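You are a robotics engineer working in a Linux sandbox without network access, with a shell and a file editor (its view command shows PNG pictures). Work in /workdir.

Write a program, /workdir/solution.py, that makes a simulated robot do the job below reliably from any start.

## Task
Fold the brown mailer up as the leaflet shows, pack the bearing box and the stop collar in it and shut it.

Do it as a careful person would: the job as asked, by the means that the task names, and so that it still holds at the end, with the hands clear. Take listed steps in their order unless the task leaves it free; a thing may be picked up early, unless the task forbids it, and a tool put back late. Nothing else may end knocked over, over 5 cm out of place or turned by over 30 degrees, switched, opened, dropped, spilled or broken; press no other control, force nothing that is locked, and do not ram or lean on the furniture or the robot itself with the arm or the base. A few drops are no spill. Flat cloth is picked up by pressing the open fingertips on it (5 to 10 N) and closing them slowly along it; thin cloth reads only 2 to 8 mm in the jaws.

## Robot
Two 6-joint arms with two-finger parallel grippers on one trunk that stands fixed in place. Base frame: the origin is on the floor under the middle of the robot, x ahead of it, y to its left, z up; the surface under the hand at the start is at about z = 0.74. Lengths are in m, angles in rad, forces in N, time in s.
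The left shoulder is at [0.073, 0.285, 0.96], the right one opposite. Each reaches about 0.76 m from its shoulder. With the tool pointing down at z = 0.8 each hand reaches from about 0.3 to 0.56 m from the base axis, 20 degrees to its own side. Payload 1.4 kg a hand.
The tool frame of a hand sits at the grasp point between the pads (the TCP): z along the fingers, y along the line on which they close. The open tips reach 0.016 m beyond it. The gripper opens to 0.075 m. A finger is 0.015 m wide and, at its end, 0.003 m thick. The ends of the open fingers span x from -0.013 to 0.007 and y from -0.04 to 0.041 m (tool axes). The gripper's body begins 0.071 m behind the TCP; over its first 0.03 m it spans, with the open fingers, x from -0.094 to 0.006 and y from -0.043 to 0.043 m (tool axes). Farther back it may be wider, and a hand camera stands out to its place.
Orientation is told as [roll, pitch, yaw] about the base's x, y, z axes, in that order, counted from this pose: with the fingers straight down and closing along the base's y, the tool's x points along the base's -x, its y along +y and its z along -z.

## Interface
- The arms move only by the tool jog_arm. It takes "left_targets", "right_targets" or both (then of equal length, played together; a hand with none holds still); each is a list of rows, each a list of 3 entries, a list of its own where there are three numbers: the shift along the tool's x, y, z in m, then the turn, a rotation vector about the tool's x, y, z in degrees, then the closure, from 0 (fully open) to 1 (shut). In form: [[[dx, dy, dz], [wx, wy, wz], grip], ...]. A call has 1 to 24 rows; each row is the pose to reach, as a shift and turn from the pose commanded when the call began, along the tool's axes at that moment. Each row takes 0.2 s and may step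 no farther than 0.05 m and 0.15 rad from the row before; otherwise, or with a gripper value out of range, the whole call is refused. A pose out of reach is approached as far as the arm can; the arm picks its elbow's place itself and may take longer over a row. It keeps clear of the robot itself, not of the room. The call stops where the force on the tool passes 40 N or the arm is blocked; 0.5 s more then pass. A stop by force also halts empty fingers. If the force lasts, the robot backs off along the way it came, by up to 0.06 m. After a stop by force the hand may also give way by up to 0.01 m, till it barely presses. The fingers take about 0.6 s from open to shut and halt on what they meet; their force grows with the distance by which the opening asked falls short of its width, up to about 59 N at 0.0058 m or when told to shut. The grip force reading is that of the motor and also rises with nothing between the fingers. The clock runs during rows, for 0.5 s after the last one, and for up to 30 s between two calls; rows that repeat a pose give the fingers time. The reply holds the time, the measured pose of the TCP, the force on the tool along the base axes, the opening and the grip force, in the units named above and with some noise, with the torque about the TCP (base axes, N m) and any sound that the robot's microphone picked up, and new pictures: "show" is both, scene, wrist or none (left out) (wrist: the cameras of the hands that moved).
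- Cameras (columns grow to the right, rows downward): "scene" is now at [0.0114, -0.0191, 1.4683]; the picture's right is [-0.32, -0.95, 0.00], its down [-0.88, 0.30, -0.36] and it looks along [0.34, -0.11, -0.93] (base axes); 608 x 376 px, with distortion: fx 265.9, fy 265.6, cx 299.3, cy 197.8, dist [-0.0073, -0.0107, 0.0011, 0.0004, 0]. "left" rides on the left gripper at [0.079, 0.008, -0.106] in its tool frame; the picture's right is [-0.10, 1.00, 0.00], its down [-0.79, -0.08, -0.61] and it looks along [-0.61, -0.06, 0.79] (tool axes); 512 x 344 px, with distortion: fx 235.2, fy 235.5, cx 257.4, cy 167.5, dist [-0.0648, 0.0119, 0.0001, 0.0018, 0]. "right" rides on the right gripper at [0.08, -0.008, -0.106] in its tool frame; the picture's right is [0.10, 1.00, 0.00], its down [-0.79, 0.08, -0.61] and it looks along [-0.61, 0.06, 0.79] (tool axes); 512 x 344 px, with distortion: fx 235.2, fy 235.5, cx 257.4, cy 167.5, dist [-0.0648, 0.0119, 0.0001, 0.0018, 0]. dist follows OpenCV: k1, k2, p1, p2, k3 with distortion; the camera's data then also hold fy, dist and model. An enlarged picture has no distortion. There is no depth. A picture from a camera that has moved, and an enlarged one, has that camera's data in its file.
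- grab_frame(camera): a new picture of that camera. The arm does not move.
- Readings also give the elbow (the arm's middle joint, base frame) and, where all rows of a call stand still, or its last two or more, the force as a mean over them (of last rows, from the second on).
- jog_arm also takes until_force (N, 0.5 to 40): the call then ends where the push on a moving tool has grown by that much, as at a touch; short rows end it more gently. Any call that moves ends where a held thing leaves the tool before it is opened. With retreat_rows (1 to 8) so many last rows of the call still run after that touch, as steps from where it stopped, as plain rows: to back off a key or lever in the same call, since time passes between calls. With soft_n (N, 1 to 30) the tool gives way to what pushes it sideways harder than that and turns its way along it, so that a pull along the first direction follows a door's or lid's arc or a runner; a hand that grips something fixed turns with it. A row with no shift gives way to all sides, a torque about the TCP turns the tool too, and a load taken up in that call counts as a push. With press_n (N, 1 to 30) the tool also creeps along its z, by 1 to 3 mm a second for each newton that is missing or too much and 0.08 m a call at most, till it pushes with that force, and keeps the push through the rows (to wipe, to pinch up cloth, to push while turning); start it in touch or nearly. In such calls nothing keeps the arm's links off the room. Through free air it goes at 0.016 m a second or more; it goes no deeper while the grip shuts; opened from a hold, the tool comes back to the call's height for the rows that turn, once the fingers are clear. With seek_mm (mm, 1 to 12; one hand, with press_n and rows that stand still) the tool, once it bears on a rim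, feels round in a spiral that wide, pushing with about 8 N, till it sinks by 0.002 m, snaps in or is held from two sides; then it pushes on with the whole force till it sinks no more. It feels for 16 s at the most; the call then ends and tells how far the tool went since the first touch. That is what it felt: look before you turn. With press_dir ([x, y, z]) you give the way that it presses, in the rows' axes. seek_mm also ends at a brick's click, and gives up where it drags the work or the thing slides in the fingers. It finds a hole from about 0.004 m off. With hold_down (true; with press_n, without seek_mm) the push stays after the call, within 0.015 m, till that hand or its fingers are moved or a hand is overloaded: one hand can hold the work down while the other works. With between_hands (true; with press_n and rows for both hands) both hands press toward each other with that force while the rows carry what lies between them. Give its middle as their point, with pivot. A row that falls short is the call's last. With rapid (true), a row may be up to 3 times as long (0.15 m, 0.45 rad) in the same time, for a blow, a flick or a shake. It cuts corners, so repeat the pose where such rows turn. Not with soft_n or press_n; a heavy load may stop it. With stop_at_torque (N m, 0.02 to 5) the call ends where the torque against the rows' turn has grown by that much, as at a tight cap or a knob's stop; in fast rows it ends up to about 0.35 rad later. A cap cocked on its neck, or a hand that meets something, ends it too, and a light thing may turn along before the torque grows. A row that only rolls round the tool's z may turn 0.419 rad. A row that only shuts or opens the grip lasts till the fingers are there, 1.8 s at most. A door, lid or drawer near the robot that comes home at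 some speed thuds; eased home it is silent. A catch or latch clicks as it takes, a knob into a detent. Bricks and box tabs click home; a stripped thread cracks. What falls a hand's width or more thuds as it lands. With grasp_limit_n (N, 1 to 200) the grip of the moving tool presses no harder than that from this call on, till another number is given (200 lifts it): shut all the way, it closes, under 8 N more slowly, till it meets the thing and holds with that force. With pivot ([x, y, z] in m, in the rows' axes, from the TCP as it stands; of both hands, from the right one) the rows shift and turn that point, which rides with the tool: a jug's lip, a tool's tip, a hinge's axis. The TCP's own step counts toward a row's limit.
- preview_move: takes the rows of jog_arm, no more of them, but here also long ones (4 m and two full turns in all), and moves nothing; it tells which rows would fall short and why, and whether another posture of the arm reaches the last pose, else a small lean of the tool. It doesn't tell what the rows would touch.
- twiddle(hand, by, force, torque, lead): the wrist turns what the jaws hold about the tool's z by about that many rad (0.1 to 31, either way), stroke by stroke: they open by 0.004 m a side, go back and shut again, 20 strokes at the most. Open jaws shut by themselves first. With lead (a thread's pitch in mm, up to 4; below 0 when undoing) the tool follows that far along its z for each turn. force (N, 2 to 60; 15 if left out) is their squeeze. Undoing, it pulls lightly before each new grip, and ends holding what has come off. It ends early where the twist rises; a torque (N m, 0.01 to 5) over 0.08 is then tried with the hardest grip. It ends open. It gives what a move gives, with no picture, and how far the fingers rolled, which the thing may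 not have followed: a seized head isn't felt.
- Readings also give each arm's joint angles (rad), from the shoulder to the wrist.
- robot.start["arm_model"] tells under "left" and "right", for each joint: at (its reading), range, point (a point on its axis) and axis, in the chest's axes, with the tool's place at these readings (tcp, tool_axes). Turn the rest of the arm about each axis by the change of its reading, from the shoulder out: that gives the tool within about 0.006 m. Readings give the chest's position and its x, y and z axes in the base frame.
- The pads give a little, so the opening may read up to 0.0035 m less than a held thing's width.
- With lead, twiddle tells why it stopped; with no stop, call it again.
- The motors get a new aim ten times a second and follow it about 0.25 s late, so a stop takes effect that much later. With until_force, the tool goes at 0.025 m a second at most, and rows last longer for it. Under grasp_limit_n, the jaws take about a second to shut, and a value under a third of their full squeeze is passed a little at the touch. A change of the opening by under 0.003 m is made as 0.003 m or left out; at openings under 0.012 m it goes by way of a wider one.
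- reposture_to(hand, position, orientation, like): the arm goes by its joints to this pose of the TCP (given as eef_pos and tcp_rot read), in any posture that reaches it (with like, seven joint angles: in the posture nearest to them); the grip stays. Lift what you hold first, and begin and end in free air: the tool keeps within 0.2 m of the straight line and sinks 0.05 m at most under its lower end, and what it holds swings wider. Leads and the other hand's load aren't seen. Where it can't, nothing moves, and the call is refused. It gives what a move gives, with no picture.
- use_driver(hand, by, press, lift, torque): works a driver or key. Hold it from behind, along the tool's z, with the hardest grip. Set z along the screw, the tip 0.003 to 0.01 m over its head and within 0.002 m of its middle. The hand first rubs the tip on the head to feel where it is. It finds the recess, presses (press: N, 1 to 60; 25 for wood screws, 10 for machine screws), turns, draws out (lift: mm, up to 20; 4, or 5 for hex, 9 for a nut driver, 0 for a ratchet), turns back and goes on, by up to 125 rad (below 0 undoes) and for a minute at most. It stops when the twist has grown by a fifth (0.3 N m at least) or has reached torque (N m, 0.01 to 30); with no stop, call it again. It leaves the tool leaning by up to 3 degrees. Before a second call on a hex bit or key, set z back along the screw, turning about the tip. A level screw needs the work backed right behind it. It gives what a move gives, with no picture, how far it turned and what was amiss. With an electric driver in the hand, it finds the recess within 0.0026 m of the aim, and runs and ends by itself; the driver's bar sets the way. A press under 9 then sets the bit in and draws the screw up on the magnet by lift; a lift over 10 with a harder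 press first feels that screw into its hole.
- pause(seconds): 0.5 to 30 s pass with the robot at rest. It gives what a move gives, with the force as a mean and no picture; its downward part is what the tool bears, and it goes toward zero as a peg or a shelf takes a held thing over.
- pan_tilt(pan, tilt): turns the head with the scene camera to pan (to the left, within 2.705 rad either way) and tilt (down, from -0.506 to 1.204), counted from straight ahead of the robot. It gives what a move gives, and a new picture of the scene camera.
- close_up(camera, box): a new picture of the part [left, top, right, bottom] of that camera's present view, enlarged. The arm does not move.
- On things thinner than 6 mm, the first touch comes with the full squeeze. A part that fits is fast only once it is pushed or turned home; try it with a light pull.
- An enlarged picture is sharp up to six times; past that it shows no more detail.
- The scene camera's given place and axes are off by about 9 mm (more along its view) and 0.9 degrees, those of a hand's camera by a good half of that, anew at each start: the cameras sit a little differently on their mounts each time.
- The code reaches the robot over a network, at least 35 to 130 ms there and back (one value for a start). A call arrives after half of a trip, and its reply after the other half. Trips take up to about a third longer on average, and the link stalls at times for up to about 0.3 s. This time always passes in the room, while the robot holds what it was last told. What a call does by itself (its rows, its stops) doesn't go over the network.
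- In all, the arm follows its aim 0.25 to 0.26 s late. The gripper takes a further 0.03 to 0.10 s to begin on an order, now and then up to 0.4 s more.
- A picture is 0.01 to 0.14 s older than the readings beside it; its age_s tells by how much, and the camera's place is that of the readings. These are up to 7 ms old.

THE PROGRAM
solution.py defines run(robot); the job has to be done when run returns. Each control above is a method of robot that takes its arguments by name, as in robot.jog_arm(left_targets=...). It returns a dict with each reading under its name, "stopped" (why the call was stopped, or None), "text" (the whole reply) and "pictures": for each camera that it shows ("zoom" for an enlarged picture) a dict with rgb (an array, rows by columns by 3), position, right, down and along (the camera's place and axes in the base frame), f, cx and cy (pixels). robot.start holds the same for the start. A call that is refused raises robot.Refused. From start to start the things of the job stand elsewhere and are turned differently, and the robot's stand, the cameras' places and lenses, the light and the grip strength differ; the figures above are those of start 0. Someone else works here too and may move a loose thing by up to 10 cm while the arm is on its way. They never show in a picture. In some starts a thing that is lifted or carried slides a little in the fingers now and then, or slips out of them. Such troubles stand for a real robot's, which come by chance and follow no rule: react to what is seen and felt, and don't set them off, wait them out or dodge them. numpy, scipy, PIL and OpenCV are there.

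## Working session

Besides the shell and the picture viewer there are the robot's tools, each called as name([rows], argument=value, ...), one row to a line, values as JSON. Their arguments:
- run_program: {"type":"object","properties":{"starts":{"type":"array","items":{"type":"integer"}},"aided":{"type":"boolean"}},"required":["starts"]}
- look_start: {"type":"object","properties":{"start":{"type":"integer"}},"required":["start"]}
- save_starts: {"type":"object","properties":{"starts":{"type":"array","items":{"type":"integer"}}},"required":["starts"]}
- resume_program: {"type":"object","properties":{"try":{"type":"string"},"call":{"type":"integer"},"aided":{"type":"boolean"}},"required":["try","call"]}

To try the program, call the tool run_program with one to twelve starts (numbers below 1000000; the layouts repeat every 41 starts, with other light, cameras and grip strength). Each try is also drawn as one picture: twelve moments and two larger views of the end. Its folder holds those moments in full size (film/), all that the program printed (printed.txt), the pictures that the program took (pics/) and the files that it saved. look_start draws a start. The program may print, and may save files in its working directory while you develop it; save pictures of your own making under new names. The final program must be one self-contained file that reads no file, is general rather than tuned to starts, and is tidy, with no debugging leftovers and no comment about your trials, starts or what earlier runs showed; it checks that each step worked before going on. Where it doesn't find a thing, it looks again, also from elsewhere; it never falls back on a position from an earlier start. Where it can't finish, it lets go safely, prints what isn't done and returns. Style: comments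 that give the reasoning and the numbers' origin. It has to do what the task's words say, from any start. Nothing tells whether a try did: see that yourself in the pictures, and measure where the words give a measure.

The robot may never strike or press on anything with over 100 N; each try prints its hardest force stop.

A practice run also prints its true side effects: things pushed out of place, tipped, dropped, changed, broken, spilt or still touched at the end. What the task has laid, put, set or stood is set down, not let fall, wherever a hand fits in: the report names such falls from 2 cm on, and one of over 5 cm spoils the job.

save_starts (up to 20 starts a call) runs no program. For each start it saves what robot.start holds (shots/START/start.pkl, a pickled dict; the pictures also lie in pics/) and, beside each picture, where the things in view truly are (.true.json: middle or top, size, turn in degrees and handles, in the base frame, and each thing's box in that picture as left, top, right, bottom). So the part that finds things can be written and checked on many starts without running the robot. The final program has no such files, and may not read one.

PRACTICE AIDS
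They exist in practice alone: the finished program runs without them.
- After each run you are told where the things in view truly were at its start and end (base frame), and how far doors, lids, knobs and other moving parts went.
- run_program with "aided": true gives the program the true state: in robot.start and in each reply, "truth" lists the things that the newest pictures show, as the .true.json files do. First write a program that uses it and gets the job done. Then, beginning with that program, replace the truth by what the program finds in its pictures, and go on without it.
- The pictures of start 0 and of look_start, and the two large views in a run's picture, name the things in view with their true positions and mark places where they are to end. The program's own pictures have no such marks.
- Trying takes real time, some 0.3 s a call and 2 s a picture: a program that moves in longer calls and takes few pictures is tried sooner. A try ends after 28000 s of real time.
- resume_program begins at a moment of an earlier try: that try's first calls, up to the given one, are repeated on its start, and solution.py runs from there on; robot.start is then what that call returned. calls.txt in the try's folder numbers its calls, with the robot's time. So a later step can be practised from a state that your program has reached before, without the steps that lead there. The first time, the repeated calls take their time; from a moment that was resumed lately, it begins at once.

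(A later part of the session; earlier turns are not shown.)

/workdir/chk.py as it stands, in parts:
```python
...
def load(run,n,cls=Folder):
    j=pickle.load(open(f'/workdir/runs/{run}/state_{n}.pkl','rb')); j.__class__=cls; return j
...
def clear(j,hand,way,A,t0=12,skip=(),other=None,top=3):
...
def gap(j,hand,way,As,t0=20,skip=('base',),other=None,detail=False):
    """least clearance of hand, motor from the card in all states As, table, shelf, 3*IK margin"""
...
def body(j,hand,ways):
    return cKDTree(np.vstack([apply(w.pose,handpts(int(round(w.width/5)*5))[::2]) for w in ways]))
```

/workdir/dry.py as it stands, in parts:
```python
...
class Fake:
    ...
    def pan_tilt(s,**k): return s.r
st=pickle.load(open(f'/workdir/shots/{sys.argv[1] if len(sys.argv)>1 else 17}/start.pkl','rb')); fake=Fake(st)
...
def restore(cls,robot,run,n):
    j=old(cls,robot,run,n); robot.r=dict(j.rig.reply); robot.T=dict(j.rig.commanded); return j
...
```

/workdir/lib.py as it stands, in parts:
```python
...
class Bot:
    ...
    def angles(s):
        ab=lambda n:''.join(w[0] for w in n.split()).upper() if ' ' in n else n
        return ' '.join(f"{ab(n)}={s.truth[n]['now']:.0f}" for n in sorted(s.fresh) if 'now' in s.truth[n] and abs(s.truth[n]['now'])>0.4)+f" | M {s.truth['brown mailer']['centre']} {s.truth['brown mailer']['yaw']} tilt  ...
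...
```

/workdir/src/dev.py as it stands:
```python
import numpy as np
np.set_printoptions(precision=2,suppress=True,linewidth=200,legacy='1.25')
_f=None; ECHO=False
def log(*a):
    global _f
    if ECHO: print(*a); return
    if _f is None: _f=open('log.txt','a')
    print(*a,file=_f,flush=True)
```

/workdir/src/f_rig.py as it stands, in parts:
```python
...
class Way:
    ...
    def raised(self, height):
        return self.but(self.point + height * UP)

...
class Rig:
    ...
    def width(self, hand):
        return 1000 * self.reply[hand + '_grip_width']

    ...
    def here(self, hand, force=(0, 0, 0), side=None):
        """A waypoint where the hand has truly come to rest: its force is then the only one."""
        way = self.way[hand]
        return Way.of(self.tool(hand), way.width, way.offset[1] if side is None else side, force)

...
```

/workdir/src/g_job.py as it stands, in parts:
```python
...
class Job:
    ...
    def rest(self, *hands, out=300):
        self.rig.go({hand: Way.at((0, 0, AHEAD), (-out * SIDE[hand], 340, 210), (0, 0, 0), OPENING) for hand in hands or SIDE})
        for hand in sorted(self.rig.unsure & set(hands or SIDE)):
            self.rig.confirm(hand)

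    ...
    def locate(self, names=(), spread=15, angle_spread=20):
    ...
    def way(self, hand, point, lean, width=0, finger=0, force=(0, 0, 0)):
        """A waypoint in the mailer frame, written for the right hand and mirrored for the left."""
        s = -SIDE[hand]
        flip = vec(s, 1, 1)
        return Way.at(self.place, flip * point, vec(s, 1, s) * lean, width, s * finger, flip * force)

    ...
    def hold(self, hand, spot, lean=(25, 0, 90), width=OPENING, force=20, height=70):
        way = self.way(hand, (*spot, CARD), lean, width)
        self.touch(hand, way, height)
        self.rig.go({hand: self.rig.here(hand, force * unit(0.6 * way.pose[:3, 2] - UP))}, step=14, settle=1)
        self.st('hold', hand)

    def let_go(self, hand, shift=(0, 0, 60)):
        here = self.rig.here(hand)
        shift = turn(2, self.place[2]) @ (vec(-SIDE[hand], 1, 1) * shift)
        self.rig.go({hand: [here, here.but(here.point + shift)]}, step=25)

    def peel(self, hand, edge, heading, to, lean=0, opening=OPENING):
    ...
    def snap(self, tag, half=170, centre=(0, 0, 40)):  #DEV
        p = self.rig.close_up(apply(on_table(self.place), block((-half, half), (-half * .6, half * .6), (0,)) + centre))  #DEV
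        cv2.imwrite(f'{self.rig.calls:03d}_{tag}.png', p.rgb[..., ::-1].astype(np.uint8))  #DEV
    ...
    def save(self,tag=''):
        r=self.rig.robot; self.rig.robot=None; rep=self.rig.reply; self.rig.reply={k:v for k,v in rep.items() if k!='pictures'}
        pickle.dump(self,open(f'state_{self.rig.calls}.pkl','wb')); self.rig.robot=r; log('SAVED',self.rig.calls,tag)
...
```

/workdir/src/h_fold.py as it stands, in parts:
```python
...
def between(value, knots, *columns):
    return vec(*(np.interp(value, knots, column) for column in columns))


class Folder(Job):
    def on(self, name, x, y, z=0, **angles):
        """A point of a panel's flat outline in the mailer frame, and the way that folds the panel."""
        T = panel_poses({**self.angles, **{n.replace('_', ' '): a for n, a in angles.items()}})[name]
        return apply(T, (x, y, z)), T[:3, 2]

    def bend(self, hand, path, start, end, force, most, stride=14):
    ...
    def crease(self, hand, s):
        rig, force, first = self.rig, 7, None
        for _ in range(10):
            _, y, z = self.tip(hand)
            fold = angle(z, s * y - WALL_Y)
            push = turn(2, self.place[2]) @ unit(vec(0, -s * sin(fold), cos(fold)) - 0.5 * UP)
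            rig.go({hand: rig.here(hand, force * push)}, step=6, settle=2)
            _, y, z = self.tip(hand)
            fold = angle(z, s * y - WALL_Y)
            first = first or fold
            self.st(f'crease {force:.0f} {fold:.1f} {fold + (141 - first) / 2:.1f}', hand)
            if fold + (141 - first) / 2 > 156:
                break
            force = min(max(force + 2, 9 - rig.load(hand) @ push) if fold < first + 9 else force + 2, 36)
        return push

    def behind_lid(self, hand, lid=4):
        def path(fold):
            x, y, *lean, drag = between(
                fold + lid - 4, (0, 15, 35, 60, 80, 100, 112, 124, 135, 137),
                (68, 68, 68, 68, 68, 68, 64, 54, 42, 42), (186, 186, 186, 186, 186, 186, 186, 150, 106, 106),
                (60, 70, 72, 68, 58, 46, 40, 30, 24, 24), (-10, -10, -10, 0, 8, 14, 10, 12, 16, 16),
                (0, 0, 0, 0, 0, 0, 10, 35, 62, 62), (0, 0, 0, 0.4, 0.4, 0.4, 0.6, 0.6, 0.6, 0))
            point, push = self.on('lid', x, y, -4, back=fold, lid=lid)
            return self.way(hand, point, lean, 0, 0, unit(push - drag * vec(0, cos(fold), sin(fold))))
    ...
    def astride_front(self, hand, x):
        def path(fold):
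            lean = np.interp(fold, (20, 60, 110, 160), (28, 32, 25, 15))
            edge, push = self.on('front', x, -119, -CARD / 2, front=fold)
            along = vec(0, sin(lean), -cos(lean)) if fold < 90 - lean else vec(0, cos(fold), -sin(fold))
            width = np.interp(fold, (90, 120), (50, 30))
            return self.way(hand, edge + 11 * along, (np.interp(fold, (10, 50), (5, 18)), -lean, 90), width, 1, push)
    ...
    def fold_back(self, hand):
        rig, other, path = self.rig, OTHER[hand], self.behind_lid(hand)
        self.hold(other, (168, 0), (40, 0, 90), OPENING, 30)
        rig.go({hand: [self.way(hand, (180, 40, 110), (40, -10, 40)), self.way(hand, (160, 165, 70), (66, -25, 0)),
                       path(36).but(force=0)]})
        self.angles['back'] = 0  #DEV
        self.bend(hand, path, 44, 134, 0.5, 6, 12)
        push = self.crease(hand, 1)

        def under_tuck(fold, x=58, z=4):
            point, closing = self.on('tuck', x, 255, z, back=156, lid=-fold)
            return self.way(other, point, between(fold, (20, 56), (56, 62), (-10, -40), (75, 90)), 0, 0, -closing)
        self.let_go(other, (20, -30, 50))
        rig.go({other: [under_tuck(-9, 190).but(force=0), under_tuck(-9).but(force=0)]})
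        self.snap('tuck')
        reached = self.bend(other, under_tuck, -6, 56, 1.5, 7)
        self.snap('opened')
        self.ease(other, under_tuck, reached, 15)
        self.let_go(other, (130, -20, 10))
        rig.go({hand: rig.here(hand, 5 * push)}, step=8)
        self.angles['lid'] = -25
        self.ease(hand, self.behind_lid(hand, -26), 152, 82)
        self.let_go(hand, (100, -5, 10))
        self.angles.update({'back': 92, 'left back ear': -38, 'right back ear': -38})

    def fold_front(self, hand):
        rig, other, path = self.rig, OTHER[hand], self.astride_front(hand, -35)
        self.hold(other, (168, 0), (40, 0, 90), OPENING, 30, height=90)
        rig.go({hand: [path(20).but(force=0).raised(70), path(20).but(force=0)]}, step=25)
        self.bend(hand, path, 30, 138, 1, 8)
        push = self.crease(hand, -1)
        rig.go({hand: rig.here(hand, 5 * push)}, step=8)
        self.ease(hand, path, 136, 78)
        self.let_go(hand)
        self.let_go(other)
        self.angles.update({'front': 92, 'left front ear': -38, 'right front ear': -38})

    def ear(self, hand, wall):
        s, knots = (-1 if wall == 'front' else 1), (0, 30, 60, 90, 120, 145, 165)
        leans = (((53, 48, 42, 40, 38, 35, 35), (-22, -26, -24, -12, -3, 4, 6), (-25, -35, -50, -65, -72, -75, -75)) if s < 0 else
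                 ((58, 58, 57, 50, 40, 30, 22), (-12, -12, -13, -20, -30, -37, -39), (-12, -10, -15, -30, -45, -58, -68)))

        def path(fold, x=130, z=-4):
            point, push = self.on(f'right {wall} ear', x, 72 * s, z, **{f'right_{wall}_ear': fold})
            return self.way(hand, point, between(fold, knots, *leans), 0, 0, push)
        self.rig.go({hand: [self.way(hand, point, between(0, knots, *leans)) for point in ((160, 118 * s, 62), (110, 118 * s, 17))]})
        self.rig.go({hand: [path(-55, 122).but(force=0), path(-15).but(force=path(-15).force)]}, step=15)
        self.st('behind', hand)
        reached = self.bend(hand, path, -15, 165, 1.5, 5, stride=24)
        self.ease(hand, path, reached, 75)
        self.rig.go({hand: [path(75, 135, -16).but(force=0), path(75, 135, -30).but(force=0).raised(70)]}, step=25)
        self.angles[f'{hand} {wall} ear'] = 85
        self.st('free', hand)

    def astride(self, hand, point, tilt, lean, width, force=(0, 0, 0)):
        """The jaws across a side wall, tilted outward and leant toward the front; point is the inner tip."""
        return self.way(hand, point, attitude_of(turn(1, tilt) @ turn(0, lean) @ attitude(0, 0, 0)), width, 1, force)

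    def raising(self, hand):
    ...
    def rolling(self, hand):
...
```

View /workdir/v/m.png

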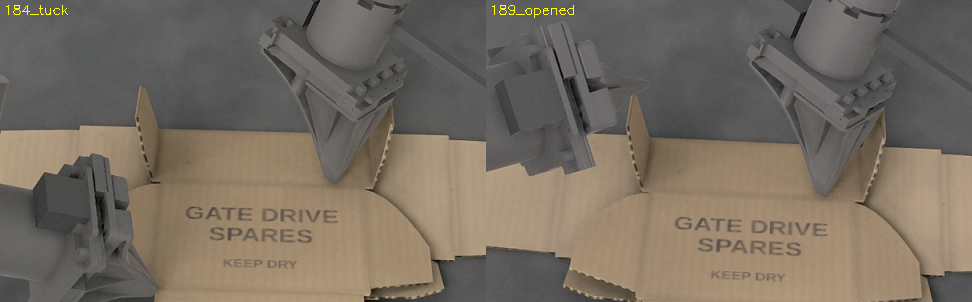

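```bash
cd /workdir; python3 - <<'E'
s=open('src/h_fold.py').read()
s=s.replace("""        return push

    def behind_lid""","""        return push

    def behind_lid""")
s=s.replace("""        push = self.crease(hand, 1)
""","""        self.crease(hand, 1)
        rig.go({hand: rig.here(hand, -20 * UP)}, step=12, settle=1)
        self.st('pinned', hand)
""")
s=s.replace("back=156, lid=-fold","back=159, lid=-fold")
s=s.replace("self.let_go(other, (20, -30, 50))","self.let_go(other, (20, 0, 45))\n        self.st('let go', hand)")
s=s.replace("""        self.snap('tuck')
        reached = self.bend(other, under_tuck, -6, 56, 1.5, 7)
        self.snap('opened')""","""        self.st('under')
        reached = self.bend(other, under_tuck, -6, 58, 1.5, 7)
        self.st('opened')""")
s=s.replace("""        rig.go({hand: rig.here(hand, 5 * push)}, step=8)
        self.angles['lid'] = -25""","""        rig.go({hand: rig.here(hand, -4 * UP)}, step=8)
        self.angles['lid'] = -25""")
open('src/h_fold.py','w').write(s)
E
cat > solution.py <<'E'
import sys; sys.path.insert(0,'/workdir/src')
from h_fold import *
def run(robot):
    j=Folder.restore(robot,'049_start17',163); rig=j.rig; R,Lh='right','left'
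    j.fold_back(R); j.rest(); j.snap('back'); j.locate(['back','lid']); j.save()
    j.fold_front(R); j.rest(); j.snap('front'); j.locate(['back','front']); j.save()
    robot.pan_tilt(pan=2.5,tilt=-0.5)
E
./dry.py
```

```text
LID 167 {'hand right': 1} ['run:5', 'fold_back:97']
dry ok, t=415
```

resume_program(try="049_start17", call=163, aided=true)

```text
start 17: the program crashed; ended at 359 s after 34 calls; force stops 0; side effects: none; picture: runs/050_start17/film.png
truly, at the start (base frame, m): brown mailer middle [0.416, -0.052, 0.741], turned -105.0 degrees; bearing box middle [0.534, 0.222, 0.749], turned 45.0 degrees; brown mailer inside top [0.42, -0.053, 0.743], turned -105.0 degrees; stop collar middle [0.528, -0.239, 0.748], turned 26.0 degrees; brown mailer right inner wall middle [0.367, -0.24, 0.742], turned to -0.0 degrees (shut 90.0, open 0.0); brown mailer right wall top middle [0.376, -0.207, 0.742], turned to -0.0 degrees (shut 90.0, open 0.0); brown mailer right outer wall middle [0.385, -0.173, 0.742], turned to 0.0 degrees (shut 90.0, open 0.0); brown mailer right front ear middle [0.303, -0.141, 0.742], turned to 0.0 degrees (shut 90.0, open 0.0); brown mailer left inner wall middle [0.465, 0.136, 0.742], turned to 0.0 degrees (shut 90.0, open 0.0)
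truly, at the end (base frame, m): brown mailer middle [0.368, -0.002, 0.741], turned -112.0 degrees; bearing box middle [0.431, 0.495, 0.749], turned 45.0 degrees; brown mailer inside top [0.372, -0.004, 0.743], turned -112.0 degrees; stop collar middle [0.423, -0.498, 0.748], turned 27.0 degrees; brown mailer right lid wing middle [0.393, -0.125, 0.857], turned to 17.5 degrees (shut 90.0, open 0.0); brown mailer right inner wall middle [0.296, -0.182, 0.742], turned to -0.1 degrees (shut 90.0, open 0.0); brown mailer left front ear middle [0.336, 0.135, 0.759], turned to 0.1 degrees (shut 90.0, open 0.0); brown mailer right back ear middle [0.395, -0.129, 0.773], turned to -45.1 degrees (shut 90.0, open 0.0); brown mailer right wall top middle [0.308, -0.15, 0.742], turned to -0.1 degrees (shut 90.0, open 0.0); brown mailer left inner wall middle [0.441, 0.178, 0.742], turned to 0.4 degrees (shut 90.0, open 0.0); brown mailer left wall top middle [0.428, 0.146, 0.742], turned to -0.4 degrees (shut 90.0, open 0.0); brown mailer right outer wall middle [0.321, -0.118, 0.742], turned to 0.1 degrees (shut 90.0, open 0.0); brown mailer left lid wing middle [0.477, 0.067, 0.854], turned to 0.0 degrees (shut 90.0, open 0.0); brown mailer tuck flap middle [0.471, -0.044, 0.929], turned to -1.4 degrees (shut 90.0, open 0.0); brown mailer left outer wall middle [0.415, 0.114, 0.742], turned to 0.1 degrees (shut 90.0, open 0.0); brown mailer lid middle [0.438, -0.03, 0.854], turned to -29.3 degrees (shut 90.0, open 0.0)
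truly, parts that move: brown mailer right inner wall turns from 90 (shut) to 0 (open) degrees: -0 at the start, -0.2 to -0 on the way, -0.1 at the end; brown mailer right wall top turns from 90 (shut) to 0 (open) degrees: -0 at the start, -0.2 to -0 on the way, -0.1 at the end; brown mailer right outer wall turns from 90 (shut) to 0 (open) degrees: 0 at the start, -0.2 to 0.7 on the way, 0.1 at the end; brown mailer right front ear turns from 90 (shut) to 0 (open) degrees: 0 at the start, -1.3 to 0.4 on the way, -1.3 at the end; brown mailer left inner wall turns from 90 (shut) to 0 (open) degrees: 0 at the start, 0 to 0.8 on the way, 0.4 at the end; brown mailer right lid wing turns from 90 (shut) to 0 (open) degrees: 21.4 at the start, 17.5 to 24.3 on the way, 17.5 at the end; brown mailer right back ear turns from 90 (shut) to 0 (open) degrees: 0.1 at the start, -78.7 to 0.1 on the way, -45.1 at the end; brown mailer left wall top turns from 90 (shut) to 0 (open) degrees: 0.2 at the start, -0.5 to 1 on the way, -0.4 at the end
Traceback (most recent call last):
  File "solution.py", line 5, in run
    j.fold_back(R); j.rest(); j.snap('back'); j.locate(['back','lid']); j.save()
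                                              ~~~~~~~~^^^^^^^^^^^^^^^^
  File "/workdir/src/g_job.py", line 123, in locate
    raise Missed('the mailer is not where it was')
a_geom.Missed: the mailer is not where it was
```

```bash
cd /workdir; X='touch|down|closed' ./rr 90 | tail -n +12 | sed -E 's/ (LIW|LOW|LWT|ROW|RIW|RWT|TF)=-?[012]\b//g' | cut -c1-210
```

```text
177 323s crease 12 136.0 141.0 r [45.7 10.9 44.1] e[-1 -3 -4] F[-1.2 4.9 6.7] w0.0 | BW=141 FW=38 LBE=-8 lid=2 RBE=-8 RLW=21 M[427, 0, 742] -94.0
178 325s crease 17 141.0 146.0 r [46 6.8 40.3] e[0 -4 -4] F[-0.9 6.1 12.3] w0.0 | BW=146 FW=38 LBE=-20 lid=2 RBE=-20 RLW=21 M[427, 0, 742] -94.0
179 326s crease 19 143.8 148.8 r [45.1 4.6 38] e[-1 -2 -2] F[-0.9 6.3 14.7] w0.0 | BW=149 FW=38 LBE=-28 lid=2 RBE=-28 RLW=21 M[427, 0, 741] -94.0
180 328s crease 21 146.8 151.8 r [46.3 2.3 35.5] e[1 -2 -2] F[-0.6 6.4 17.7] w0.0 | BW=151 FW=38 LBE=-36 lid=2 RBE=-36 RLW=21 M[427, 0, 741] -94.0
181 329s crease 23 151.8 156.8 r [46.1 -0.4 30.6] e[-0 -3 -5] F[-1.5 7.7 19.4] w0.0 | BW=156 FW=38 LBE=-51 lid=2 RBE=-51 RLW=21 M[427, 0, 741] -94.0
182 331s pinned r [45.9 -1.9 25.7] e[-0 -2 -5] F[-1.3 -1.3 17.8] w0.0 | BW=162 FW=36 LBE=-76 lid=1 RBE=-76 RLW=19 M[427, 0, 741] -94.0
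183 333s let go r [46 -2.9 25.4] e[-0 -2 -5] F[0.2 -1.2 19.2] w0.0 | BW=162 FW=36 LBE=-77 lid=1 RBE=-77 RLW=19 M[427, 0, 741] -94.0
184 335s under l [-66 -137.1 42.8] e[-8 -1 -6] F[-2.6 1.4 -0.1] w0.0 r [49.5 1.2 25] e[3 2 -6] F[-2.2 0.9 18.6] w0.0 | BW=163 FW=35 lid=2 RBE=-78 RFE=-1 RLW=18 M[425, -5, 741] -91.0
185 336s bend 3 f1.5 l [-66.8 -127.8 74.8] e[-9 -5 -11] F[-2 -2.3 -1.4] w0.0 | BW=162 FW=35 lid=-12 RBE=-79 RFE=-1 RLW=18 M[425, -5, 741] -91.0
186 338s bend 15 f3.2 l [-67.3 -111.7 97.5] e[-9 -0 -7] F[-4.5 -3.1 -0.6] w0.0 | BW=162 FW=35 lid=-24 RBE=-79 RFE=-1 RLW=18 M[425, -5, 741] -91.0
187 339s bend 35 f4.0 l [-68.1 -76.3 125.7] e[-10 16 0] F[-2.4 0.1 -2.4] w0.0 | BW=162 FW=35 lid=-43 RBE=-79 RFE=-1 RLW=18 M[424, -6, 741] -90.0
188 341s bend 53 f2.2 l [-60.8 -45.5 156.2] e[-3 7 6] F[-1.2 -1.3 0.4] w0.0 | BW=162 FW=35 lid=-58 RBE=-78 RFE=-1 RLW=18 M[424, -6, 741] -90.0
189 342s bend 60 f1.0 l [-57.5 -26.9 155.8] e[1 -4 -2] F[-1 -1.9 0.5] w0.0 | BW=162 FW=35 LBE=-78 lid=-66 RBE=-78 RFE=-1 RLW=18 M[424, -6, 741] -90.0
189 342s opened l [-57.5 -26.9 155.8] e[1 -4 -2] F[-1 -1.9 0.5] w0.0 r [50.9 0.6 24.4] e[5 1 -6] F[0.2 0.5 18.5] w0.0 | BW=162 FW=35 LBE=-78 lid=-66 RBE=-78 RFE=-1 RLW=18 M[424, -6, 741] -90.0
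locate [424.7 -5.8 -95 87.4 -27.5] moved [-6.8 -7.3 -1.3] 15 0.06 | lid=-29 RBE=-45 RLW=18 M[368, -2, 741] -112.0
28.05:26
```

```bash
cd /workdir; cat > p4.py <<'E'
from chk import *
from itertools import product
j=load('048_start17',133); j.place=vec(425,0,-94)
A={'back':162,'lid':0,'right wing':20,'front':36,'left back ear':-77,'right back ear':-77}; j.angles=A
p,_=j.on('back',42,106,-3); oth=body(j,'right',[j.way('right',p,(24,16,62))])
for lid,z in ((0,14),(0,4),(-20,4),(-40,4),(-58,4)):
  for y in (245,262):
    B={**A,'lid':lid}; j.angles=B; p,_=j.on('tuck',60,y,z); res=[]
    for lx,ly,r in product((50,58,66,74,82),(5,-10,-25,-40),(-45,-30,-15,0,15,30,45)):
        w=j.way('left',p,(lx,ly,r)); g=gap(j,'left',w,[B],t0=24,other=oth,detail=True); g['card']*=3; res.append((min(g.values()),lx,ly,r,w))
    res.sort(key=lambda r:-r[0]); print(lid,y,p.round(),[tuple(np.round(r[:4]).astype(int).tolist()) for r in res[:5]],gap(j,'left',res[0][4],[B],t0=24,other=oth,detail=True))
E
python3 p4.py
```

```text
0 245 [  60. -127.   46.] [(9, 50, -10, 45), (9, 58, -10, 45), (6, 50, 5, 45), (6, 50, -10, -45), (6, 50, -10, 30)] {'card': 3, 'motor': 99, 'tab': 47, 'shelf': 65, 'ik': 89, 'hands': 99}
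0 262 [  60. -143.   52.] [(15, 50, -10, 45), (9, 50, 5, 45), (9, 50, -10, 30), (9, 50, -25, 15), (9, 50, -25, 30)] {'card': 5, 'motor': 99, 'tab': 53, 'shelf': 49, 'ik': 78, 'hands': 99}
0 245 [  60. -124.   56.] [(27, 50, 5, 15), (27, 50, 5, 30), (24, 50, 5, 45), (21, 50, -10, 15), (21, 58, 5, 15)] {'card': 9, 'motor': 99, 'tab': 74, 'shelf': 47, 'ik': 99, 'hands': 99}
0 262 [  60. -140.   61.] [(27, 50, 5, 15), (27, 50, 5, 30), (24, 50, 5, 45), (24, 58, 5, 30), (21, 58, 5, 15)] {'card': 9, 'motor': 99, 'tab': 79, 'shelf': 30, 'ik': 99, 'hands': 99}
-20 245 [  60. -105.   95.] [(24, 50, 5, 0), (21, 50, 5, -15), (18, 50, 5, 15), (18, 58, 5, 0), (18, 74, -10, 45)] {'card': 8, 'motor': 99, 'tab': 99, 'shelf': 62, 'ik': 99, 'hands': 99}
-20 262 [  60. -118.  106.] [(24, 50, 5, 0), (24, 74, -10, 30), (21, 50, 5, -15), (21, 58, 5, 0), (21, 66, -10, 45)] {'card': 8, 'motor': 99, 'tab': 99, 'shelf': 49, 'ik': 99, 'hands': 99}
-40 245 [ 60. -73. 125.] [(18, 66, -10, 15), (18, 74, 5, 30), (18, 74, 5, 45), (18, 74, -10, 15), (18, 82, -10, 0)] {'card': 6, 'motor': 99, 'tab': 99, 'shelf': 70, 'ik': 72, 'hands': 99}
-40 262 [ 60. -82. 140.] [(24, 74, 5, 30), (21, 66, 5, 30), (21, 66, 5, 45), (21, 66, -10, 15), (21, 74, 5, 45)] {'card': 8, 'motor': 99, 'tab': 99, 'shelf': 90, 'ik': 35, 'hands': 99}
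-58 245 [ 60. -38. 142.] [(21, 74, 5, 15), (18, 66, -40, -30), (18, 82, -10, -15), (18, 82, -25, -30), (15, 58, 5, 30)] {'card': 7, 'motor': 99, 'tab': 99, 'shelf': 99, 'ik': 35, 'hands': 99}
-58 262 [ 60. -42. 158.] [(21, 66, 5, 15), (21, 74, 5, 0), (21, 74, 5, 15), (21, 74, -10, -30), (18, 50, 5, 30)] {'card': 7, 'motor': 99, 'tab': 99, 'shelf': 99, 'ik': 59, 'hands': 99}
```

```bash
cd /workdir; cat > p4.py <<'E'
from chk import *
j=load('048_start17',133); j.place=vec(425,0,-94)
A={'back':162,'lid':0,'right wing':20,'front':36,'left back ear':-77,'right back ear':-77}; j.angles=A
p,_=j.on('back',42,106,-3); pin=j.way('right',p,(24,16,62))
for lid,l in ((0,(68,-10,10)),(0,(70,-15,0)),(0,(68,0,0)),(-20,(70,-18,-5)),(-40,(68,-28,-20)),(-58,(64,-38,-35))):
  for z in (8,14,20):
    B={**A,'lid':lid}; j.angles=B; p,_=j.on('tuck',56,255,z)
    print(lid,z,clear(j,'left',j.way('left',p,l),B,t0=0,other=pin))
E
python3 p4.py
```

```text
0 8 [ -56 -135   55] [-68 -10 -10] tuck=-1@14 lid=10@32 LW=14@37 | tab=41 ik=24 hands=143
0 14 [ -56 -137   50] [-68 -10 -10] tuck=-1@22 lid=7@37 LW=11@37 | tab=35 ik=24 hands=145
0 20 [ -56 -138   44] [-68 -10 -10] tuck=-1@31 lid=5@42 LW=7@52 | tab=30 ik=24 hands=146
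0 8 [ -56 -135   55] [-70 -15   0] tuck=-1@10 lid=9@34 LW=12@37 | tab=36 ik=23 hands=153
0 14 [ -56 -137   50] [-70 -15   0] tuck=-1@23 lid=7@37 LW=9@67 | tab=30 ik=23 hands=154
0 20 [ -56 -138   44] [-70 -15   0] tuck=-1@32 LW=5@83 lid=8@41 | tab=25 ik=23 hands=156
0 8 [ -56 -135   55] [-68   0   0] tuck=-1@12 lid=3@37 LW=6@52 | tab=42 ik=19 hands=127
0 14 [ -56 -137   50] [-68   0   0] tuck=-1@29 lid=1@42 LW=1@52 | tab=36 ik=19 hands=128
0 20 [ -56 -138   44] [-68   0   0] LW=-1@63 tuck=-1@32 lid=-0@43 | tab=30 ik=19 hands=130
-20 8 [ -56 -115   98] [-70 -18   5] tuck=-1@17 lid=15@32 LW=19@34 | tab=78 ik=24 shelf=26 hands=146
-20 14 [ -56 -119   93] [-70 -18   5] tuck=-1@19 lid=13@34 LW=18@37 | tab=73 ik=23 shelf=24 hands=150
-20 20 [ -56 -123   89] [-70 -18   5] tuck=-1@27 lid=13@37 LW=17@52 | tab=68 ik=23 shelf=23 hands=152
-40 8 [-56 -82 132] [-68 -28  20] tuck=-1@15 lid=19@27 LW=24@32 | tab=109 ik=25 shelf=38 hands=119
-40 14 [-56 -87 128] [-68 -28  20] tuck=0@24 lid=19@32 LW=23@32 | tab=106 ik=23 shelf=34 hands=123
-40 20 [-56 -92 125] [-68 -28  20] tuck=1@27 lid=20@32 LW=24@32 | tab=103 ik=22 shelf=30 hands=127
-58 8 [-56 -44 151] [-64 -38  35] tuck=-1@17 lid=21@27 LW=26@27 | tab=120 ik=26 hands=90
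-58 14 [-56 -50 149] [-64 -38  35] tuck=1@23 lid=22@27 LW=27@27 | tab=119 ik=25 hands=95
-58 20 [-56 -56 148] [-64 -38  35] tuck=6@27 lid=24@27 LW=28@27 | tab=118 ik=24 hands=100
```

```bash
cd /workdir; python3 - <<'E'
s=open('src/h_fold.py').read()
s=s.replace("def under_tuck(fold, x=58, z=4)","def under_tuck(fold, x=58)")
s=s.replace("self.on('tuck', x, 255, z, back=159, lid=-fold)","self.on('tuck', x, 255, 16, back=161, lid=-fold)")
s=s.replace("between(fold, (20, 56), (56, 62), (-10, -40), (75, 90))","between(fold, (15, 58), (70, 64), (-13, -38), (0, -35))")
s=s.replace("[under_tuck(-9, 190).but(force=0), under_tuck(-9).but(force=0)]","[under_tuck(-3, 170).but(force=0), under_tuck(-3).but(force=0)]")
s=s.replace("self.bend(other, under_tuck, -6, 58, 1.5, 7)","self.bend(other, under_tuck, -3, 60, 1.5, 7)")
s=s.replace("""        self.let_go(other, (130, -20, 10))
""","""        self.let_go(other, (110, -10, 10))
        self.hold(other, (168, 0), (40, 0, 90), OPENING, 30, height=90)
""")
s=s.replace("""        rig, other, path = self.rig, OTHER[hand], self.astride_front(hand, -35)
        self.hold(other, (168, 0), (40, 0, 90), OPENING, 30, height=90)
""","""        rig, other, path = self.rig, OTHER[hand], self.astride_front(hand, -35)
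        self.hold(other, (168, 0), (40, 0, 90), OPENING, 30, height=90)
""")
s=s.replace("""        self.let_go(hand, (100, -5, 10))
""","""        self.let_go(hand, (100, -5, 10))
        self.let_go(other, (30, -10, 60))
""")
open('src/h_fold.py','w').write(s)
E
sed -n '/def fold_back/,/def fold_front/p' src/h_fold.py; ./dry.py
```

```text
    def fold_back(self, hand):
        rig, other, path = self.rig, OTHER[hand], self.behind_lid(hand)
        self.hold(other, (168, 0), (40, 0, 90), OPENING, 30)
        rig.go({hand: [self.way(hand, (180, 40, 110), (40, -10, 40)), self.way(hand, (160, 165, 70), (66, -25, 0)),
                       path(36).but(force=0)]})
        self.angles['back'] = 0  #DEV
        self.bend(hand, path, 44, 134, 0.5, 6, 12)
        self.crease(hand, 1)
        rig.go({hand: rig.here(hand, -20 * UP)}, step=12, settle=1)
        self.st('pinned', hand)

        def under_tuck(fold, x=58):
            point, closing = self.on('tuck', x, 255, 16, back=161, lid=-fold)
            return self.way(other, point, between(fold, (15, 58), (70, 64), (-13, -38), (0, -35)), 0, 0, -closing)
        self.let_go(other, (20, 0, 45))
        self.st('let go', hand)
        rig.go({other: [under_tuck(-3, 170).but(force=0), under_tuck(-3).but(force=0)]})
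        self.st('under')
        reached = self.bend(other, under_tuck, -3, 60, 1.5, 7)
        self.st('opened')
        self.ease(other, under_tuck, reached, 15)
        self.let_go(other, (110, -10, 10))
        self.hold(other, (168, 0), (40, 0, 90), OPENING, 30, height=90)
        rig.go({hand: rig.here(hand, -4 * UP)}, step=8)
        self.angles['lid'] = -25
        self.ease(hand, self.behind_lid(hand, -26), 152, 82)
        self.let_go(hand, (100, -5, 10))
        self.let_go(other, (30, -10, 60))
        self.angles.update({'back': 92, 'left back ear': -38, 'right back ear': -38})

    def fold_front(self, hand):
LID 167 {'hand right': 1} ['run:5', 'fold_back:97']
dry ok, t=426
```

```bash
cd /workdir; sed -i 's/path(-55, 122).but(force=0)/path(-62, 122).but(force=0)/' src/h_fold.py; cat > solution.py <<'E'
import sys; sys.path.insert(0,'/workdir/src')
from h_fold import *
def run(robot):
    j=Folder.restore(robot,'049_start17',163); rig=j.rig; R,Lh='right','left'
    j.fold_back(R); j.rest(); j.snap('back'); j.locate(['back','lid']); j.save()
    j.fold_front(R); j.rest(); j.snap('front'); j.locate(['back','front']); j.save()
    for h in (R,Lh):
        j.hold(OTHER[h],(180,-14),(36,0,90),60,26,height=60)
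        j.ear(h,'back'); j.ear(h,'front')
        j.let_go(OTHER[h],(50,0,80))
    j.rest(); j.locate(); j.snap('ears'); j.save()
    robot.pan_tilt(pan=2.5,tilt=-0.5)
E
./dry.py; cat > rr <<'E'
#!/bin/bash
# rr [nlines] [nruns]: log of the newest run(s)
for d in $(ls -dt /workdir/runs/*/ | head -${2:-1} | sort); do echo $d; tr -s ' ' < $d/log.txt | sed 's/\[ /[/g; s/ \]/]/g; s/\. / /g; s/\.\]/]/g' | sed -E 's/ [A-Za-z]+=-?[012]\b//g' | grep -v -E "${X:-^NOTHING}" | grep -E "${Y:-.}" | tail -${1:-60} | cut -c1-${W:-220}; done; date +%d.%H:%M
E
```

```text
LID 167 {'hand right': 1} ['run:5', 'fold_back:97']
LID 242 {'hand right': 11} ['ear:147', 'bend:19']
LID 244 {'hand right': 8} ['ear:148', 'ease:29']
NEAR 246 {'shelf right': 0}
LID 254 {'motor right': 5} ['ear:147', 'bend:19']
LID 255 {'motor right': 3} ['ear:147', 'bend:19']
LID 256 {'motor right': 4} ['ear:148', 'ease:29']
NEAR 279 {'table left': 12}
NEAR 280 {'table left': 12}
NEAR 284 {'table left': 12}
NEAR 285 {'table left': 12}
dry ok, t=524
```

```bash
cd /workdir; python3 - <<'E'
s=open('src/h_fold.py').read()
s=s.replace("for point in ((160, 118 * s, 62), (110, 118 * s, 17))]})","\n                            for point in ((205, 40 * s, 45), (180, 118 * s, 22), (110, 118 * s, 17))]})")
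open('src/h_fold.py','w').write(s)
E
./dry.py
```

```text
LID 167 {'hand right': 1} ['run:5', 'fold_back:97']
LID 242 {'hand right': 11} ['ear:148', 'bend:19']
LID 244 {'hand right': 8} ['ear:149', 'ease:29']
LID 254 {'motor right': 5} ['ear:148', 'bend:19']
LID 255 {'motor right': 3} ['ear:148', 'bend:19']
LID 256 {'motor right': 4} ['ear:149', 'ease:29']
NEAR 279 {'table left': 12}
NEAR 280 {'table left': 12}
NEAR 284 {'table left': 12}
NEAR 285 {'table left': 12}
dry ok, t=525
```

resume_program(try="049_start17", call=163, aided=true)

```text
start 17: the program ran to its end; ended at 510 s after 126 calls; force stops 0; side effects: none; picture: runs/051_start17/film.png
truly, at the start (base frame, m): brown mailer middle [0.416, -0.052, 0.741], turned -105.0 degrees; bearing box middle [0.534, 0.222, 0.749], turned 45.0 degrees; brown mailer inside top [0.42, -0.053, 0.743], turned -105.0 degrees; stop collar middle [0.528, -0.239, 0.748], turned 26.0 degrees; brown mailer right inner wall middle [0.367, -0.24, 0.742], turned to -0.0 degrees (shut 90.0, open 0.0); brown mailer right wall top middle [0.376, -0.207, 0.742], turned to -0.0 degrees (shut 90.0, open 0.0); brown mailer right outer wall middle [0.385, -0.173, 0.742], turned to 0.0 degrees (shut 90.0, open 0.0); brown mailer right front ear middle [0.303, -0.141, 0.742], turned to 0.0 degrees (shut 90.0, open 0.0); brown mailer left inner wall middle [0.465, 0.136, 0.742], turned to 0.0 degrees (shut 90.0, open 0.0)
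truly, at the end (base frame, m): brown mailer middle [0.439, -0.006, 0.742], turned -94.0 degrees; bearing box middle [0.431, 0.495, 0.749], turned 45.0 degrees; brown mailer inside top [0.443, -0.006, 0.743], turned -94.0 degrees; stop collar middle [0.423, -0.498, 0.748], turned 27.0 degrees; brown mailer right inner wall middle [0.425, -0.199, 0.742], turned to 0.3 degrees (shut 90.0, open 0.0); brown mailer left inner wall middle [0.453, 0.188, 0.742], turned to 0.3 degrees (shut 90.0, open 0.0); brown mailer right wall top middle [0.427, -0.165, 0.742], turned to -0.3 degrees (shut 90.0, open 0.0); brown mailer right lid wing middle [0.517, -0.116, 0.855], turned to 18.2 degrees (shut 90.0, open 0.0); brown mailer right front ear middle [0.393, -0.093, 0.777], turned to 88.3 degrees (shut 90.0, open 0.0); brown mailer left wall top middle [0.45, 0.154, 0.742], turned to -0.3 degrees (shut 90.0, open 0.0); brown mailer left front ear middle [0.405, 0.084, 0.777], turned to 96.3 degrees (shut 90.0, open 0.0); brown mailer right outer wall middle [0.43, -0.13, 0.742], turned to -0.0 degrees (shut 90.0, open 0.0); brown mailer right back ear middle [0.467, -0.101, 0.774], turned to 82.1 degrees (shut 90.0, open 0.0); brown mailer left outer wall middle [0.448, 0.119, 0.742], turned to 0.0 degrees (shut 90.0, open 0.0); brown mailer left lid wing middle [0.538, 0.093, 0.851], turned to 0.0 degrees (shut 90.0, open 0.0); brown mailer left back ear middle [0.48, 0.084, 0.774], turned to 84.5 degrees (shut 90.0, open 0.0)
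truly, parts that move: brown mailer right inner wall turns from 90 (shut) to 0 (open) degrees: -0 at the start, -0 to 0.5 on the way, 0.3 at the end; brown mailer right wall top turns from 90 (shut) to 0 (open) degrees: -0 at the start, -0.3 to 0.6 on the way, -0.3 at the end; brown mailer right outer wall turns from 90 (shut) to 0 (open) degrees: 0 at the start, -1.1 to 0.5 on the way, -0 at the end; brown mailer right front ear turns from 90 (shut) to 0 (open) degrees: 0 at the start, -72.8 to 170 on the way, 88.3 at the end; brown mailer left inner wall turns from 90 (shut) to 0 (open) degrees: 0 at the start, 0 to 1.2 on the way, 0.3 at the end; brown mailer left front ear turns from 90 (shut) to 0 (open) degrees: 0.1 at the start, -72.8 to 172 on the way, 96.3 at the end; brown mailer left wall top turns from 90 (shut) to 0 (open) degrees: 0.2 at the start, -0.5 to 1.1 on the way, -0.3 at the end; brown mailer left outer wall turns from 90 (shut) to 0 (open) degrees: 0.1 at the start, -2.5 to 2.3 on the way, 0 at the end
```

```bash
cd /workdir; X='touch|down|closed' ./rr 200 | awk 'NR>15' | awk '/bend/{l=$0; if(!/lid=-/ || /RBE=-[0-9]+ .*RFE=-|LFE=-/ ){next}} {if(l!="" && !/bend/){print l; l=""}; print}' | uniq | head -70
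```

```text
181 329s crease 26 156.5 161.5 r [49.5 -2.9 25.8] e[-0 -2 -8] F[-1.6 7.5 21.2] w0.0 | BW=161 LBE=-70 RBE=-70 RLW=20 M[427, 0, 741] -94.0
182 331s pinned r [49.2 -2.5 25.6] e[-0 0 -0] F[0.3 0.2 21.1] w0.0 | BW=162 LBE=-78 RBE=-78 RLW=18 M[427, 0, 741] -94.0
183 333s let go r [49.1 -2.5 25.5] e[-0 0 -0] F[-0 0.1 20.5] w0.0 | BW=163 FW=36 LBE=-79 RBE=-79 RLW=18 M[427, 0, 741] -94.0
184 338s under l [-60.3 -137 45.3] e[-2 1 1] F[-2.8 -0.6 1.1] w0.0 r [49.1 -2.4 26.2] e[-0 1 0] F[-2.2 -0 21.1] w0.0 | BW=163 FW=36 RBE=-79 RLW=18 M[425, -1, 741] -93.0
185 339s bend 10 f1.5 l [-60.7 -124.7 71.4] e[-3 4 -5] F[-2.1 -0.3 -2.8] w0.0 | BW=162 FW=36 lid=-14 RBE=-79 RLW=18 M[425, -1, 741] -93.0
186 340s bend 23 f1.8 l [-61.1 -106.7 96.1] e[-3 6 -7] F[-1 -0.2 -2.6] w0.0 | BW=162 FW=36 lid=-28 RBE=-79 RLW=18 M[424, -1, 741] -93.0
187 342s bend 37 f1.9 l [-61.9 -86 116.7] e[-4 6 -9] F[-0.9 0.2 -2.1] w0.0 | BW=162 FW=36 lid=-39 RBE=-79 RLW=18 M[424, -1, 741] -93.0
188 343s bend 49 f1.8 l [-62.9 -63 133.1] e[-5 1 -11] F[-1.5 -1.7 -2.7] w0.0 | BW=162 FW=36 lid=-51 RBE=-79 RLW=18 M[424, -1, 741] -93.0
189 344s bend 63 f2.2 l [-63.6 -35.1 145.8] e[-6 3 -8] F[-0.9 -1.8 -1.6] w0.0 | BW=162 FW=36 LBE=-79 lid=-64 RBE=-79 RLW=18 M[424, -1, 741] -93.0
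189 344s opened l [-63.6 -35.1 145.8] e[-6 3 -8] F[-0.9 -1.8 -1.6] w0.0 r [50.8 -1.1 25] e[1 2 -1] F[-0.3 0.3 20.1] w0.0 | BW=162 FW=36 LBE=-79 lid=-64 RBE=-79 RLW=18 M[424, -1, 741] -93.0
194 356s hold l [-165.5 3 4.7] e[2 1 -1] F[-6.9 1.6 27] w74.9 | BW=162 FW=36 LBE=-79 lid=-29 RBE=-79 RLW=18 M[424, -1, 741] -93.0
locate [428.7 -1 -92.1 96.8 -25.5] moved [-2.9 -2.5 1.6] 192 0.76 | LBE=-45 RBE=-45 RLW=18 M[424, -2, 741] -93.0
SAVED 201 
204 377s hold l [-166.3 3.6 4.1] e[1 3 -2] F[-7 3.2 28.1] w75.0 | BW=95 FW=36 LBE=-45 lid=-24 RLW=18 M[424, -2, 742] -93.0
206 383s bend 45 f1.0 r [-35.6 -94.5 33.8] e[-1 2 -1] F[-0.6 0.6 -0.5] w50.1 | BW=95 FW=44 LBE=-45 lid=-24 RLW=18 M[424, -2, 742] -93.0
207 384s bend 55 f0.8 r [-36.4 -87.5 41.8] e[-1 -3 -3] F[-1.2 -0.6 -0.8] w50.1 | BW=95 FW=53 LBE=-45 lid=-24 RLW=18 M[424, -2, 743] -93.0
208 385s bend 62 f1.4 r [-33.7 -81.5 44.6] e[1 -5 -4] F[0.8 -2.3 -0.2] w50.2 | BW=95 FW=61 LBE=-45 lid=-24 RLW=18 M[425, -2, 743] -93.0
209 386s bend 73 f2.3 r [-34.7 -73.2 50.5] e[0 -3 -1] F[0.4 -1.8 -1.5] w50.2 | BW=95 FW=70 LBE=-45 lid=-24 RLW=18 M[425, -2, 744] -92.0
210 387s bend 79 f2.7 r [-32.2 -67.4 49.2] e[3 -7 -4] F[0.9 -4.4 -0.6] w50.3 | BW=95 FW=78 LBE=-45 lid=-24 RLW=18 M[425, -3, 742] -92.0
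211 388s bend 88 f3.7 r [-31.8 -59.5 49.7] e[3 -4 -3] F[1.8 -4.8 -0.6] w47.6 | BW=95 FW=88 LBE=-45 lid=-24 RLW=18 M[426, -3, 742] -92.0
212 389s bend 100 f4.2 r [-33.1 -49.8 50.2] e[2 -3 -2] F[0.2 -5 -0.4] w42.6 | BW=95 FW=98 LBE=-45 lid=-24 RLW=18 M[426, -3, 742] -92.0
213 390s bend 113 f4.5 r [-32.4 -38.3 47.5] e[3 -1 -2] F[0.9 -3.9 -0.2] w34.5 | BW=95 FW=112 LBE=-45 lid=-24 RLW=18 M[426, -3, 742] -92.0
214 391s bend 128 f4.6 r [-35.2 -25 44.5] e[-0 2 1] F[-1.5 -2.2 2.2] w30.6 | BW=95 FW=126 LBE=-45 lid=-25 RLW=18 M[426, -3, 742] -92.0
215 392s bend 137 f4.5 r [-33.3 -19.2 38] e[2 -2 4] F[0.2 -3.9 3.2] w30.6 | BW=95 FW=136 LBE=-45 lid=-25 RBE=-45 M[426, -3, 742] -92.0
216 394s crease 7 135.7 138.4 r [-34.5 -17.4 38.1] e[-1 2 0] F[-1 -2.7 4.8] w30.6 | BW=95 FW=137 LBE=-45 LFE=-3 lid=-25 RBE=-45 RFE=-3 M[426, -3, 742] -92.0
217 396s crease 14 139.5 142.1 r [-34.6 -15.2 35.3] e[-0 2 -3] F[-1.5 -5.7 8.7] w30.6 | BW=95 FW=141 LBE=-45 LFE=-9 lid=-25 RBE=-45 RFE=-9 M[426, -3, 741] -92.0
218 397s crease 19 143.9 146.5 r [-34.8 -11.9 32.6] e[-0 3 -3] F[-1.3 -7 14.3] w30.6 | BW=95 FW=146 LBE=-45 LFE=-19 lid=-25 RBE=-45 RFE=-19 M[426, -3, 741] -92.0
219 399s crease 25 147.2 149.9 r [-35.2 -9.7 30.2] e[-0 2 -2] F[-0.6 -9.4 20.2] w30.6 | BW=95 FW=150 LBE=-45 LFE=-30 lid=-25 RBE=-45 RFE=-30 M[426, -3, 741] -92.0
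220 401s crease 27 149.6 152.3 r [-35.6 -7 29] e[-0 3 -1] F[-0.6 -9.1 22.7] w30.4 | BW=95 FW=153 LBE=-45 LFE=-42 lid=-25 RBE=-45 RFE=-42 M[426, -3, 741] -92.0
221 402s crease 29 157.0 159.6 r [-36.3 -3.1 22.7] e[-1 4 -6] F[-1.6 -7.5 23.6] w30.3 | BW=95 FW=161 LBE=-45 LFE=-68 lid=-25 RBE=-45 RFE=-68 M[426, -3, 741] -92.0
locate [430.6 -2.9 -91.5 96.5 90.3] moved [1.9 -1.9 0.6] 241 0.86 | LBE=-45 LFE=-39 RBE=-45 RFE=-39 RLW=18 M[426, -4, 742] -92.0
SAVED 228 
231 422s hold l [-178.9 -9.8 5.3] e[1 3 -0] F[-5.4 2.3 24.8] w60.8 | BW=95 FW=94 LBE=-45 LFE=-39 lid=-25 RFE=-39 RLW=18 M[426, -4, 742] -92.0
233 427s behind r [127.9 67.4 11.3] e[0 -1 -7] F[0.2 1.2 -1.2] w0.0 | BW=104 LBE=-45 LFE=-39 RBE=-3 RFE=-39 RLW=18 M[426, -4, 742] -92.0
241 436s bend 163 f0.7 r [55 41.1 10.4] e[4 -2 -5] F[1 -0.9 -0.3] w0.0 | BW=84 FW=94 LBE=-45 LFE=-39 RBE=157 RFE=-39 RLW=18 M[426, -4, 742] -92.0
243 439s free r [131.6 19.3 79.1] e[1 0 -4] F[-0.4 1.4 -1.6] w0.0 | BW=84 LBE=-45 LFE=-39 RBE=82 RFE=-39 RLW=18 M[426, -4, 742] -92.0
245 443s behind r [127.8 -68.1 17.7] e[0 3 1] F[0.1 -0.1 -0.8] w0.0 | FW=92 LBE=-45 LFE=-39 RBE=82 RFE=-5 M[428, -4, 742] -91.0
253 452s bend 168 f0.9 r [52.7 -44.5 17.1] e[1 0 0] F[0.5 1.5 -0.6] w0.0 | BW=84 FW=84 LBE=-45 LFE=-39 RBE=82 RFE=170 M[428, -4, 742] -91.0
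255 456s free r [130.7 -23 83] e[0 -2 -4] F[0 -0.2 -1] w0.0 | FW=84 LBE=-45 LFE=-39 RBE=82 RFE=88 RLW=18 M[428, -4, 742] -91.0
259 466s hold r [178.9 -12.6 6.9] e[-2 1 1] F[4.4 0.8 26.1] w60.1 | LBE=-45 LFE=-39 RBE=82 RFE=88 RLW=18 M[428, -4, 742] -91.0
261 472s behind l [-126 66.8 14.8] e[2 -2 -4] F[0.1 1.9 -0.5] w0.0 | BW=92 LBE=3 LFE=-39 RBE=82 RFE=88 M[428, -4, 742] -91.0
269 481s bend 168 f1.2 l [-52.8 43.4 14.6] e[-1 0 -1] F[-0.6 -1.4 -0.5] w0.0 | BW=84 FW=84 LBE=163 lid=-26 RBE=82 RFE=88 M[428, -4, 742] -91.0
271 485s free l [-128.9 16.9 79.2] e[2 -2 -4] F[-0.2 -1.1 0.3] w0.0 | BW=84 LBE=84 LFE=-39 RBE=82 RFE=88 M[428, -4, 742] -91.0
273 488s behind l [-126.5 -68.1 20.2] e[1 2 3] F[0.5 -1.5 0.6] w0.0 | FW=86 LBE=84 LFE=-15 RBE=82 RFE=88 RLW=18 M[439, -6, 742] -94.0
276 492s bend 60 f0.9 l [-111.7 -26.4 14.5] e[1 -3 -2] F[-0.8 -1.2 -0.4] w0.0 | BW=84 FW=88 LBE=84 LFE=41 RBE=82 RFE=88 M[439, -6, 742] -94.0
NEAR 277 {'table left': 13}
277 493s bend 73 f1.1 l [-102.8 -25.4 12.2] e[-5 -8 -5] F[-3.1 -1.9 -0.4] w0.0 | BW=84 FW=92 LBE=84 LFE=69 RBE=82 RFE=88 M[439, -6, 742] -94.0
NEAR 278 {'table left': 14}
282 499s bend 168 f2.0 l [-51.7 -44.1 18.4] e[-0 1 1] F[-0.4 0.3 1] w0.0 | BW=84 FW=64 LBE=84 LFE=172 RBE=82 RFE=88 M[439, -6, 742] -94.0
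NEAR 283 {'table left': 13}
NEAR 284 {'table left': 13}
284 502s free l [-130.9 -23.3 83.2] e[-0 -3 -4] F[0.3 -0.3 -0.7] w0.0 | FW=76 LBE=84 LFE=96 RBE=82 RFE=88 M[439, -6, 742] -94.0
locate [443 -4.4 -93.6] moved [12.4 -1.5 -2.2] 166 0.67 | LBE=84 LFE=96 RBE=82 RFE=88 RLW=18 M[439, -6, 742] -94.0
SAVED 288 
28.05:34
```

```bash
cd /workdir
cat > solution.py <<'E'
import sys; sys.path.insert(0,'/workdir/src')
from h_fold import *
def run(robot):
    j=Folder.restore(robot,'051_start17',288); rig=j.rig; R,Lh='right','left'; j.angles.update(back=84,front=80)
    j.peel(Lh,(226,-28),0,32,24,66); j.st('peeled',Lh)
    out=j.astride(Lh,(238,-8,2),52,8,0)
    rig.go({Lh:out.raised(60)})
    j.hold(R,(40,0),(27,0,90),44,20,height=110)
    rig.go({Lh:[out.raised(15),out,j.astride(Lh,(213,-8,2),52,8,0)]},step=20); j.st('under',Lh)
    j.bend(Lh,j.raising(Lh),0,95,1.2,5,stride=14); j.snap('raised',130,(-60,0,60)); j.save()
    p=j.rolling(Lh)
    for a,b,f,m in ((25,65,1.5,6),(65,120,2.5,9),(120,178,2.5,9)):
        j.bend(Lh,p,a,b,f,m); j.snap('roll',130,(-60,0,60)); j.save()
    robot.pan_tilt(pan=2.5,tilt=-0.5)
E
./dry.py
cat > p6.py <<'E'
from chk import *
j=load('051_start17',288)
A={'back':84,'lid':-25,'right wing':18,'front':80,**{f'{s} {w} ear':85 for s in('left','right') for w in('back','front')}}; j.angles=A
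hold=j.way('right',(40,0,3),(27,0,90),44); print(clear(j,'right',hold,A,skip=('base',)))
p=j.raising('left')
for f in (0,20,45,70,95):
    c=np.interp(f,(0,20),(10,24)); print(f,clear(j,'left',p(f),{**A,'left outer':f,'left top':c/3,'left inner':2*c/3},t0=20,other=hold))
p=j.rolling('left')
for c in (25,60,90,120,150,180):
    o,i=between(c,(25, 60, 90, 120, 150, 180), (96, 98, 92, 90, 90, 90), (16, 38, 52, 66, 78, 90))
    print(c,p(c).width.round(),clear(j,'left',p(c),{**A,'left outer':o,'left top':c-i,'left inner':i},t0=8,other=hold))
E
python3 p6.py
```

```text
dry ok, t=561
[40  0  3] [27  0 90] RFE=11@91 RBE=12@91 back=13@82 | tab=36 ik=59
0 [-216   -8    4] [-52  -9   4] LI=6@21 | tab=15 ik=34 hands=235
20 [-197   -8   58] [-51 -14   6] LI=6@22 | tab=68 ik=33 hands=196
45 [-162   -8   94] [-48 -20   8] LI=6@22 | tab=105 ik=37 hands=153
70 [-117   -8  110] [-44 -21   8] LI=13@23 LT=29@29 LO=35@29 | tab=104 ik=44 hands=110
95 [-71  -8 106] [-40 -22   8] LI=16@22 LFE=19@59 LO=23@56 | tab=65 ik=51 hands=62
25 54.0 [-68  -8 104] [-40 -22   8] LI=2@8 LFE=16@55 LO=20@55 | tab=67 ik=52 hands=60
60 66.0 [-47 -14  86] [-34 -25   8] LFE=5@66 LI=5@9 LO=11@66 | tab=44 ik=54 hands=46
90 52.0 [-49 -20  71] [-23 -27   6] LFE=1@52 LO=3@52 LI=5@9 | tab=45 ik=54 hands=42
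120 44.0 [-54 -20  52] [-13 -26   3] LFE=1@44 LO=1@44 LI=6@12 | tab=47 ik=59 hands=35
150 30.0 [-66 -20  35] [ -5 -26   1] LFE=0@31 LO=1@30 LI=4@12 | tab=59 ik=63 hands=33
180 11.0 [-84 -20  26] [  0 -26   0] LFE=-1@33 LO=0@30 LT=1@41 | tab=66 ik=64 hands=36
```

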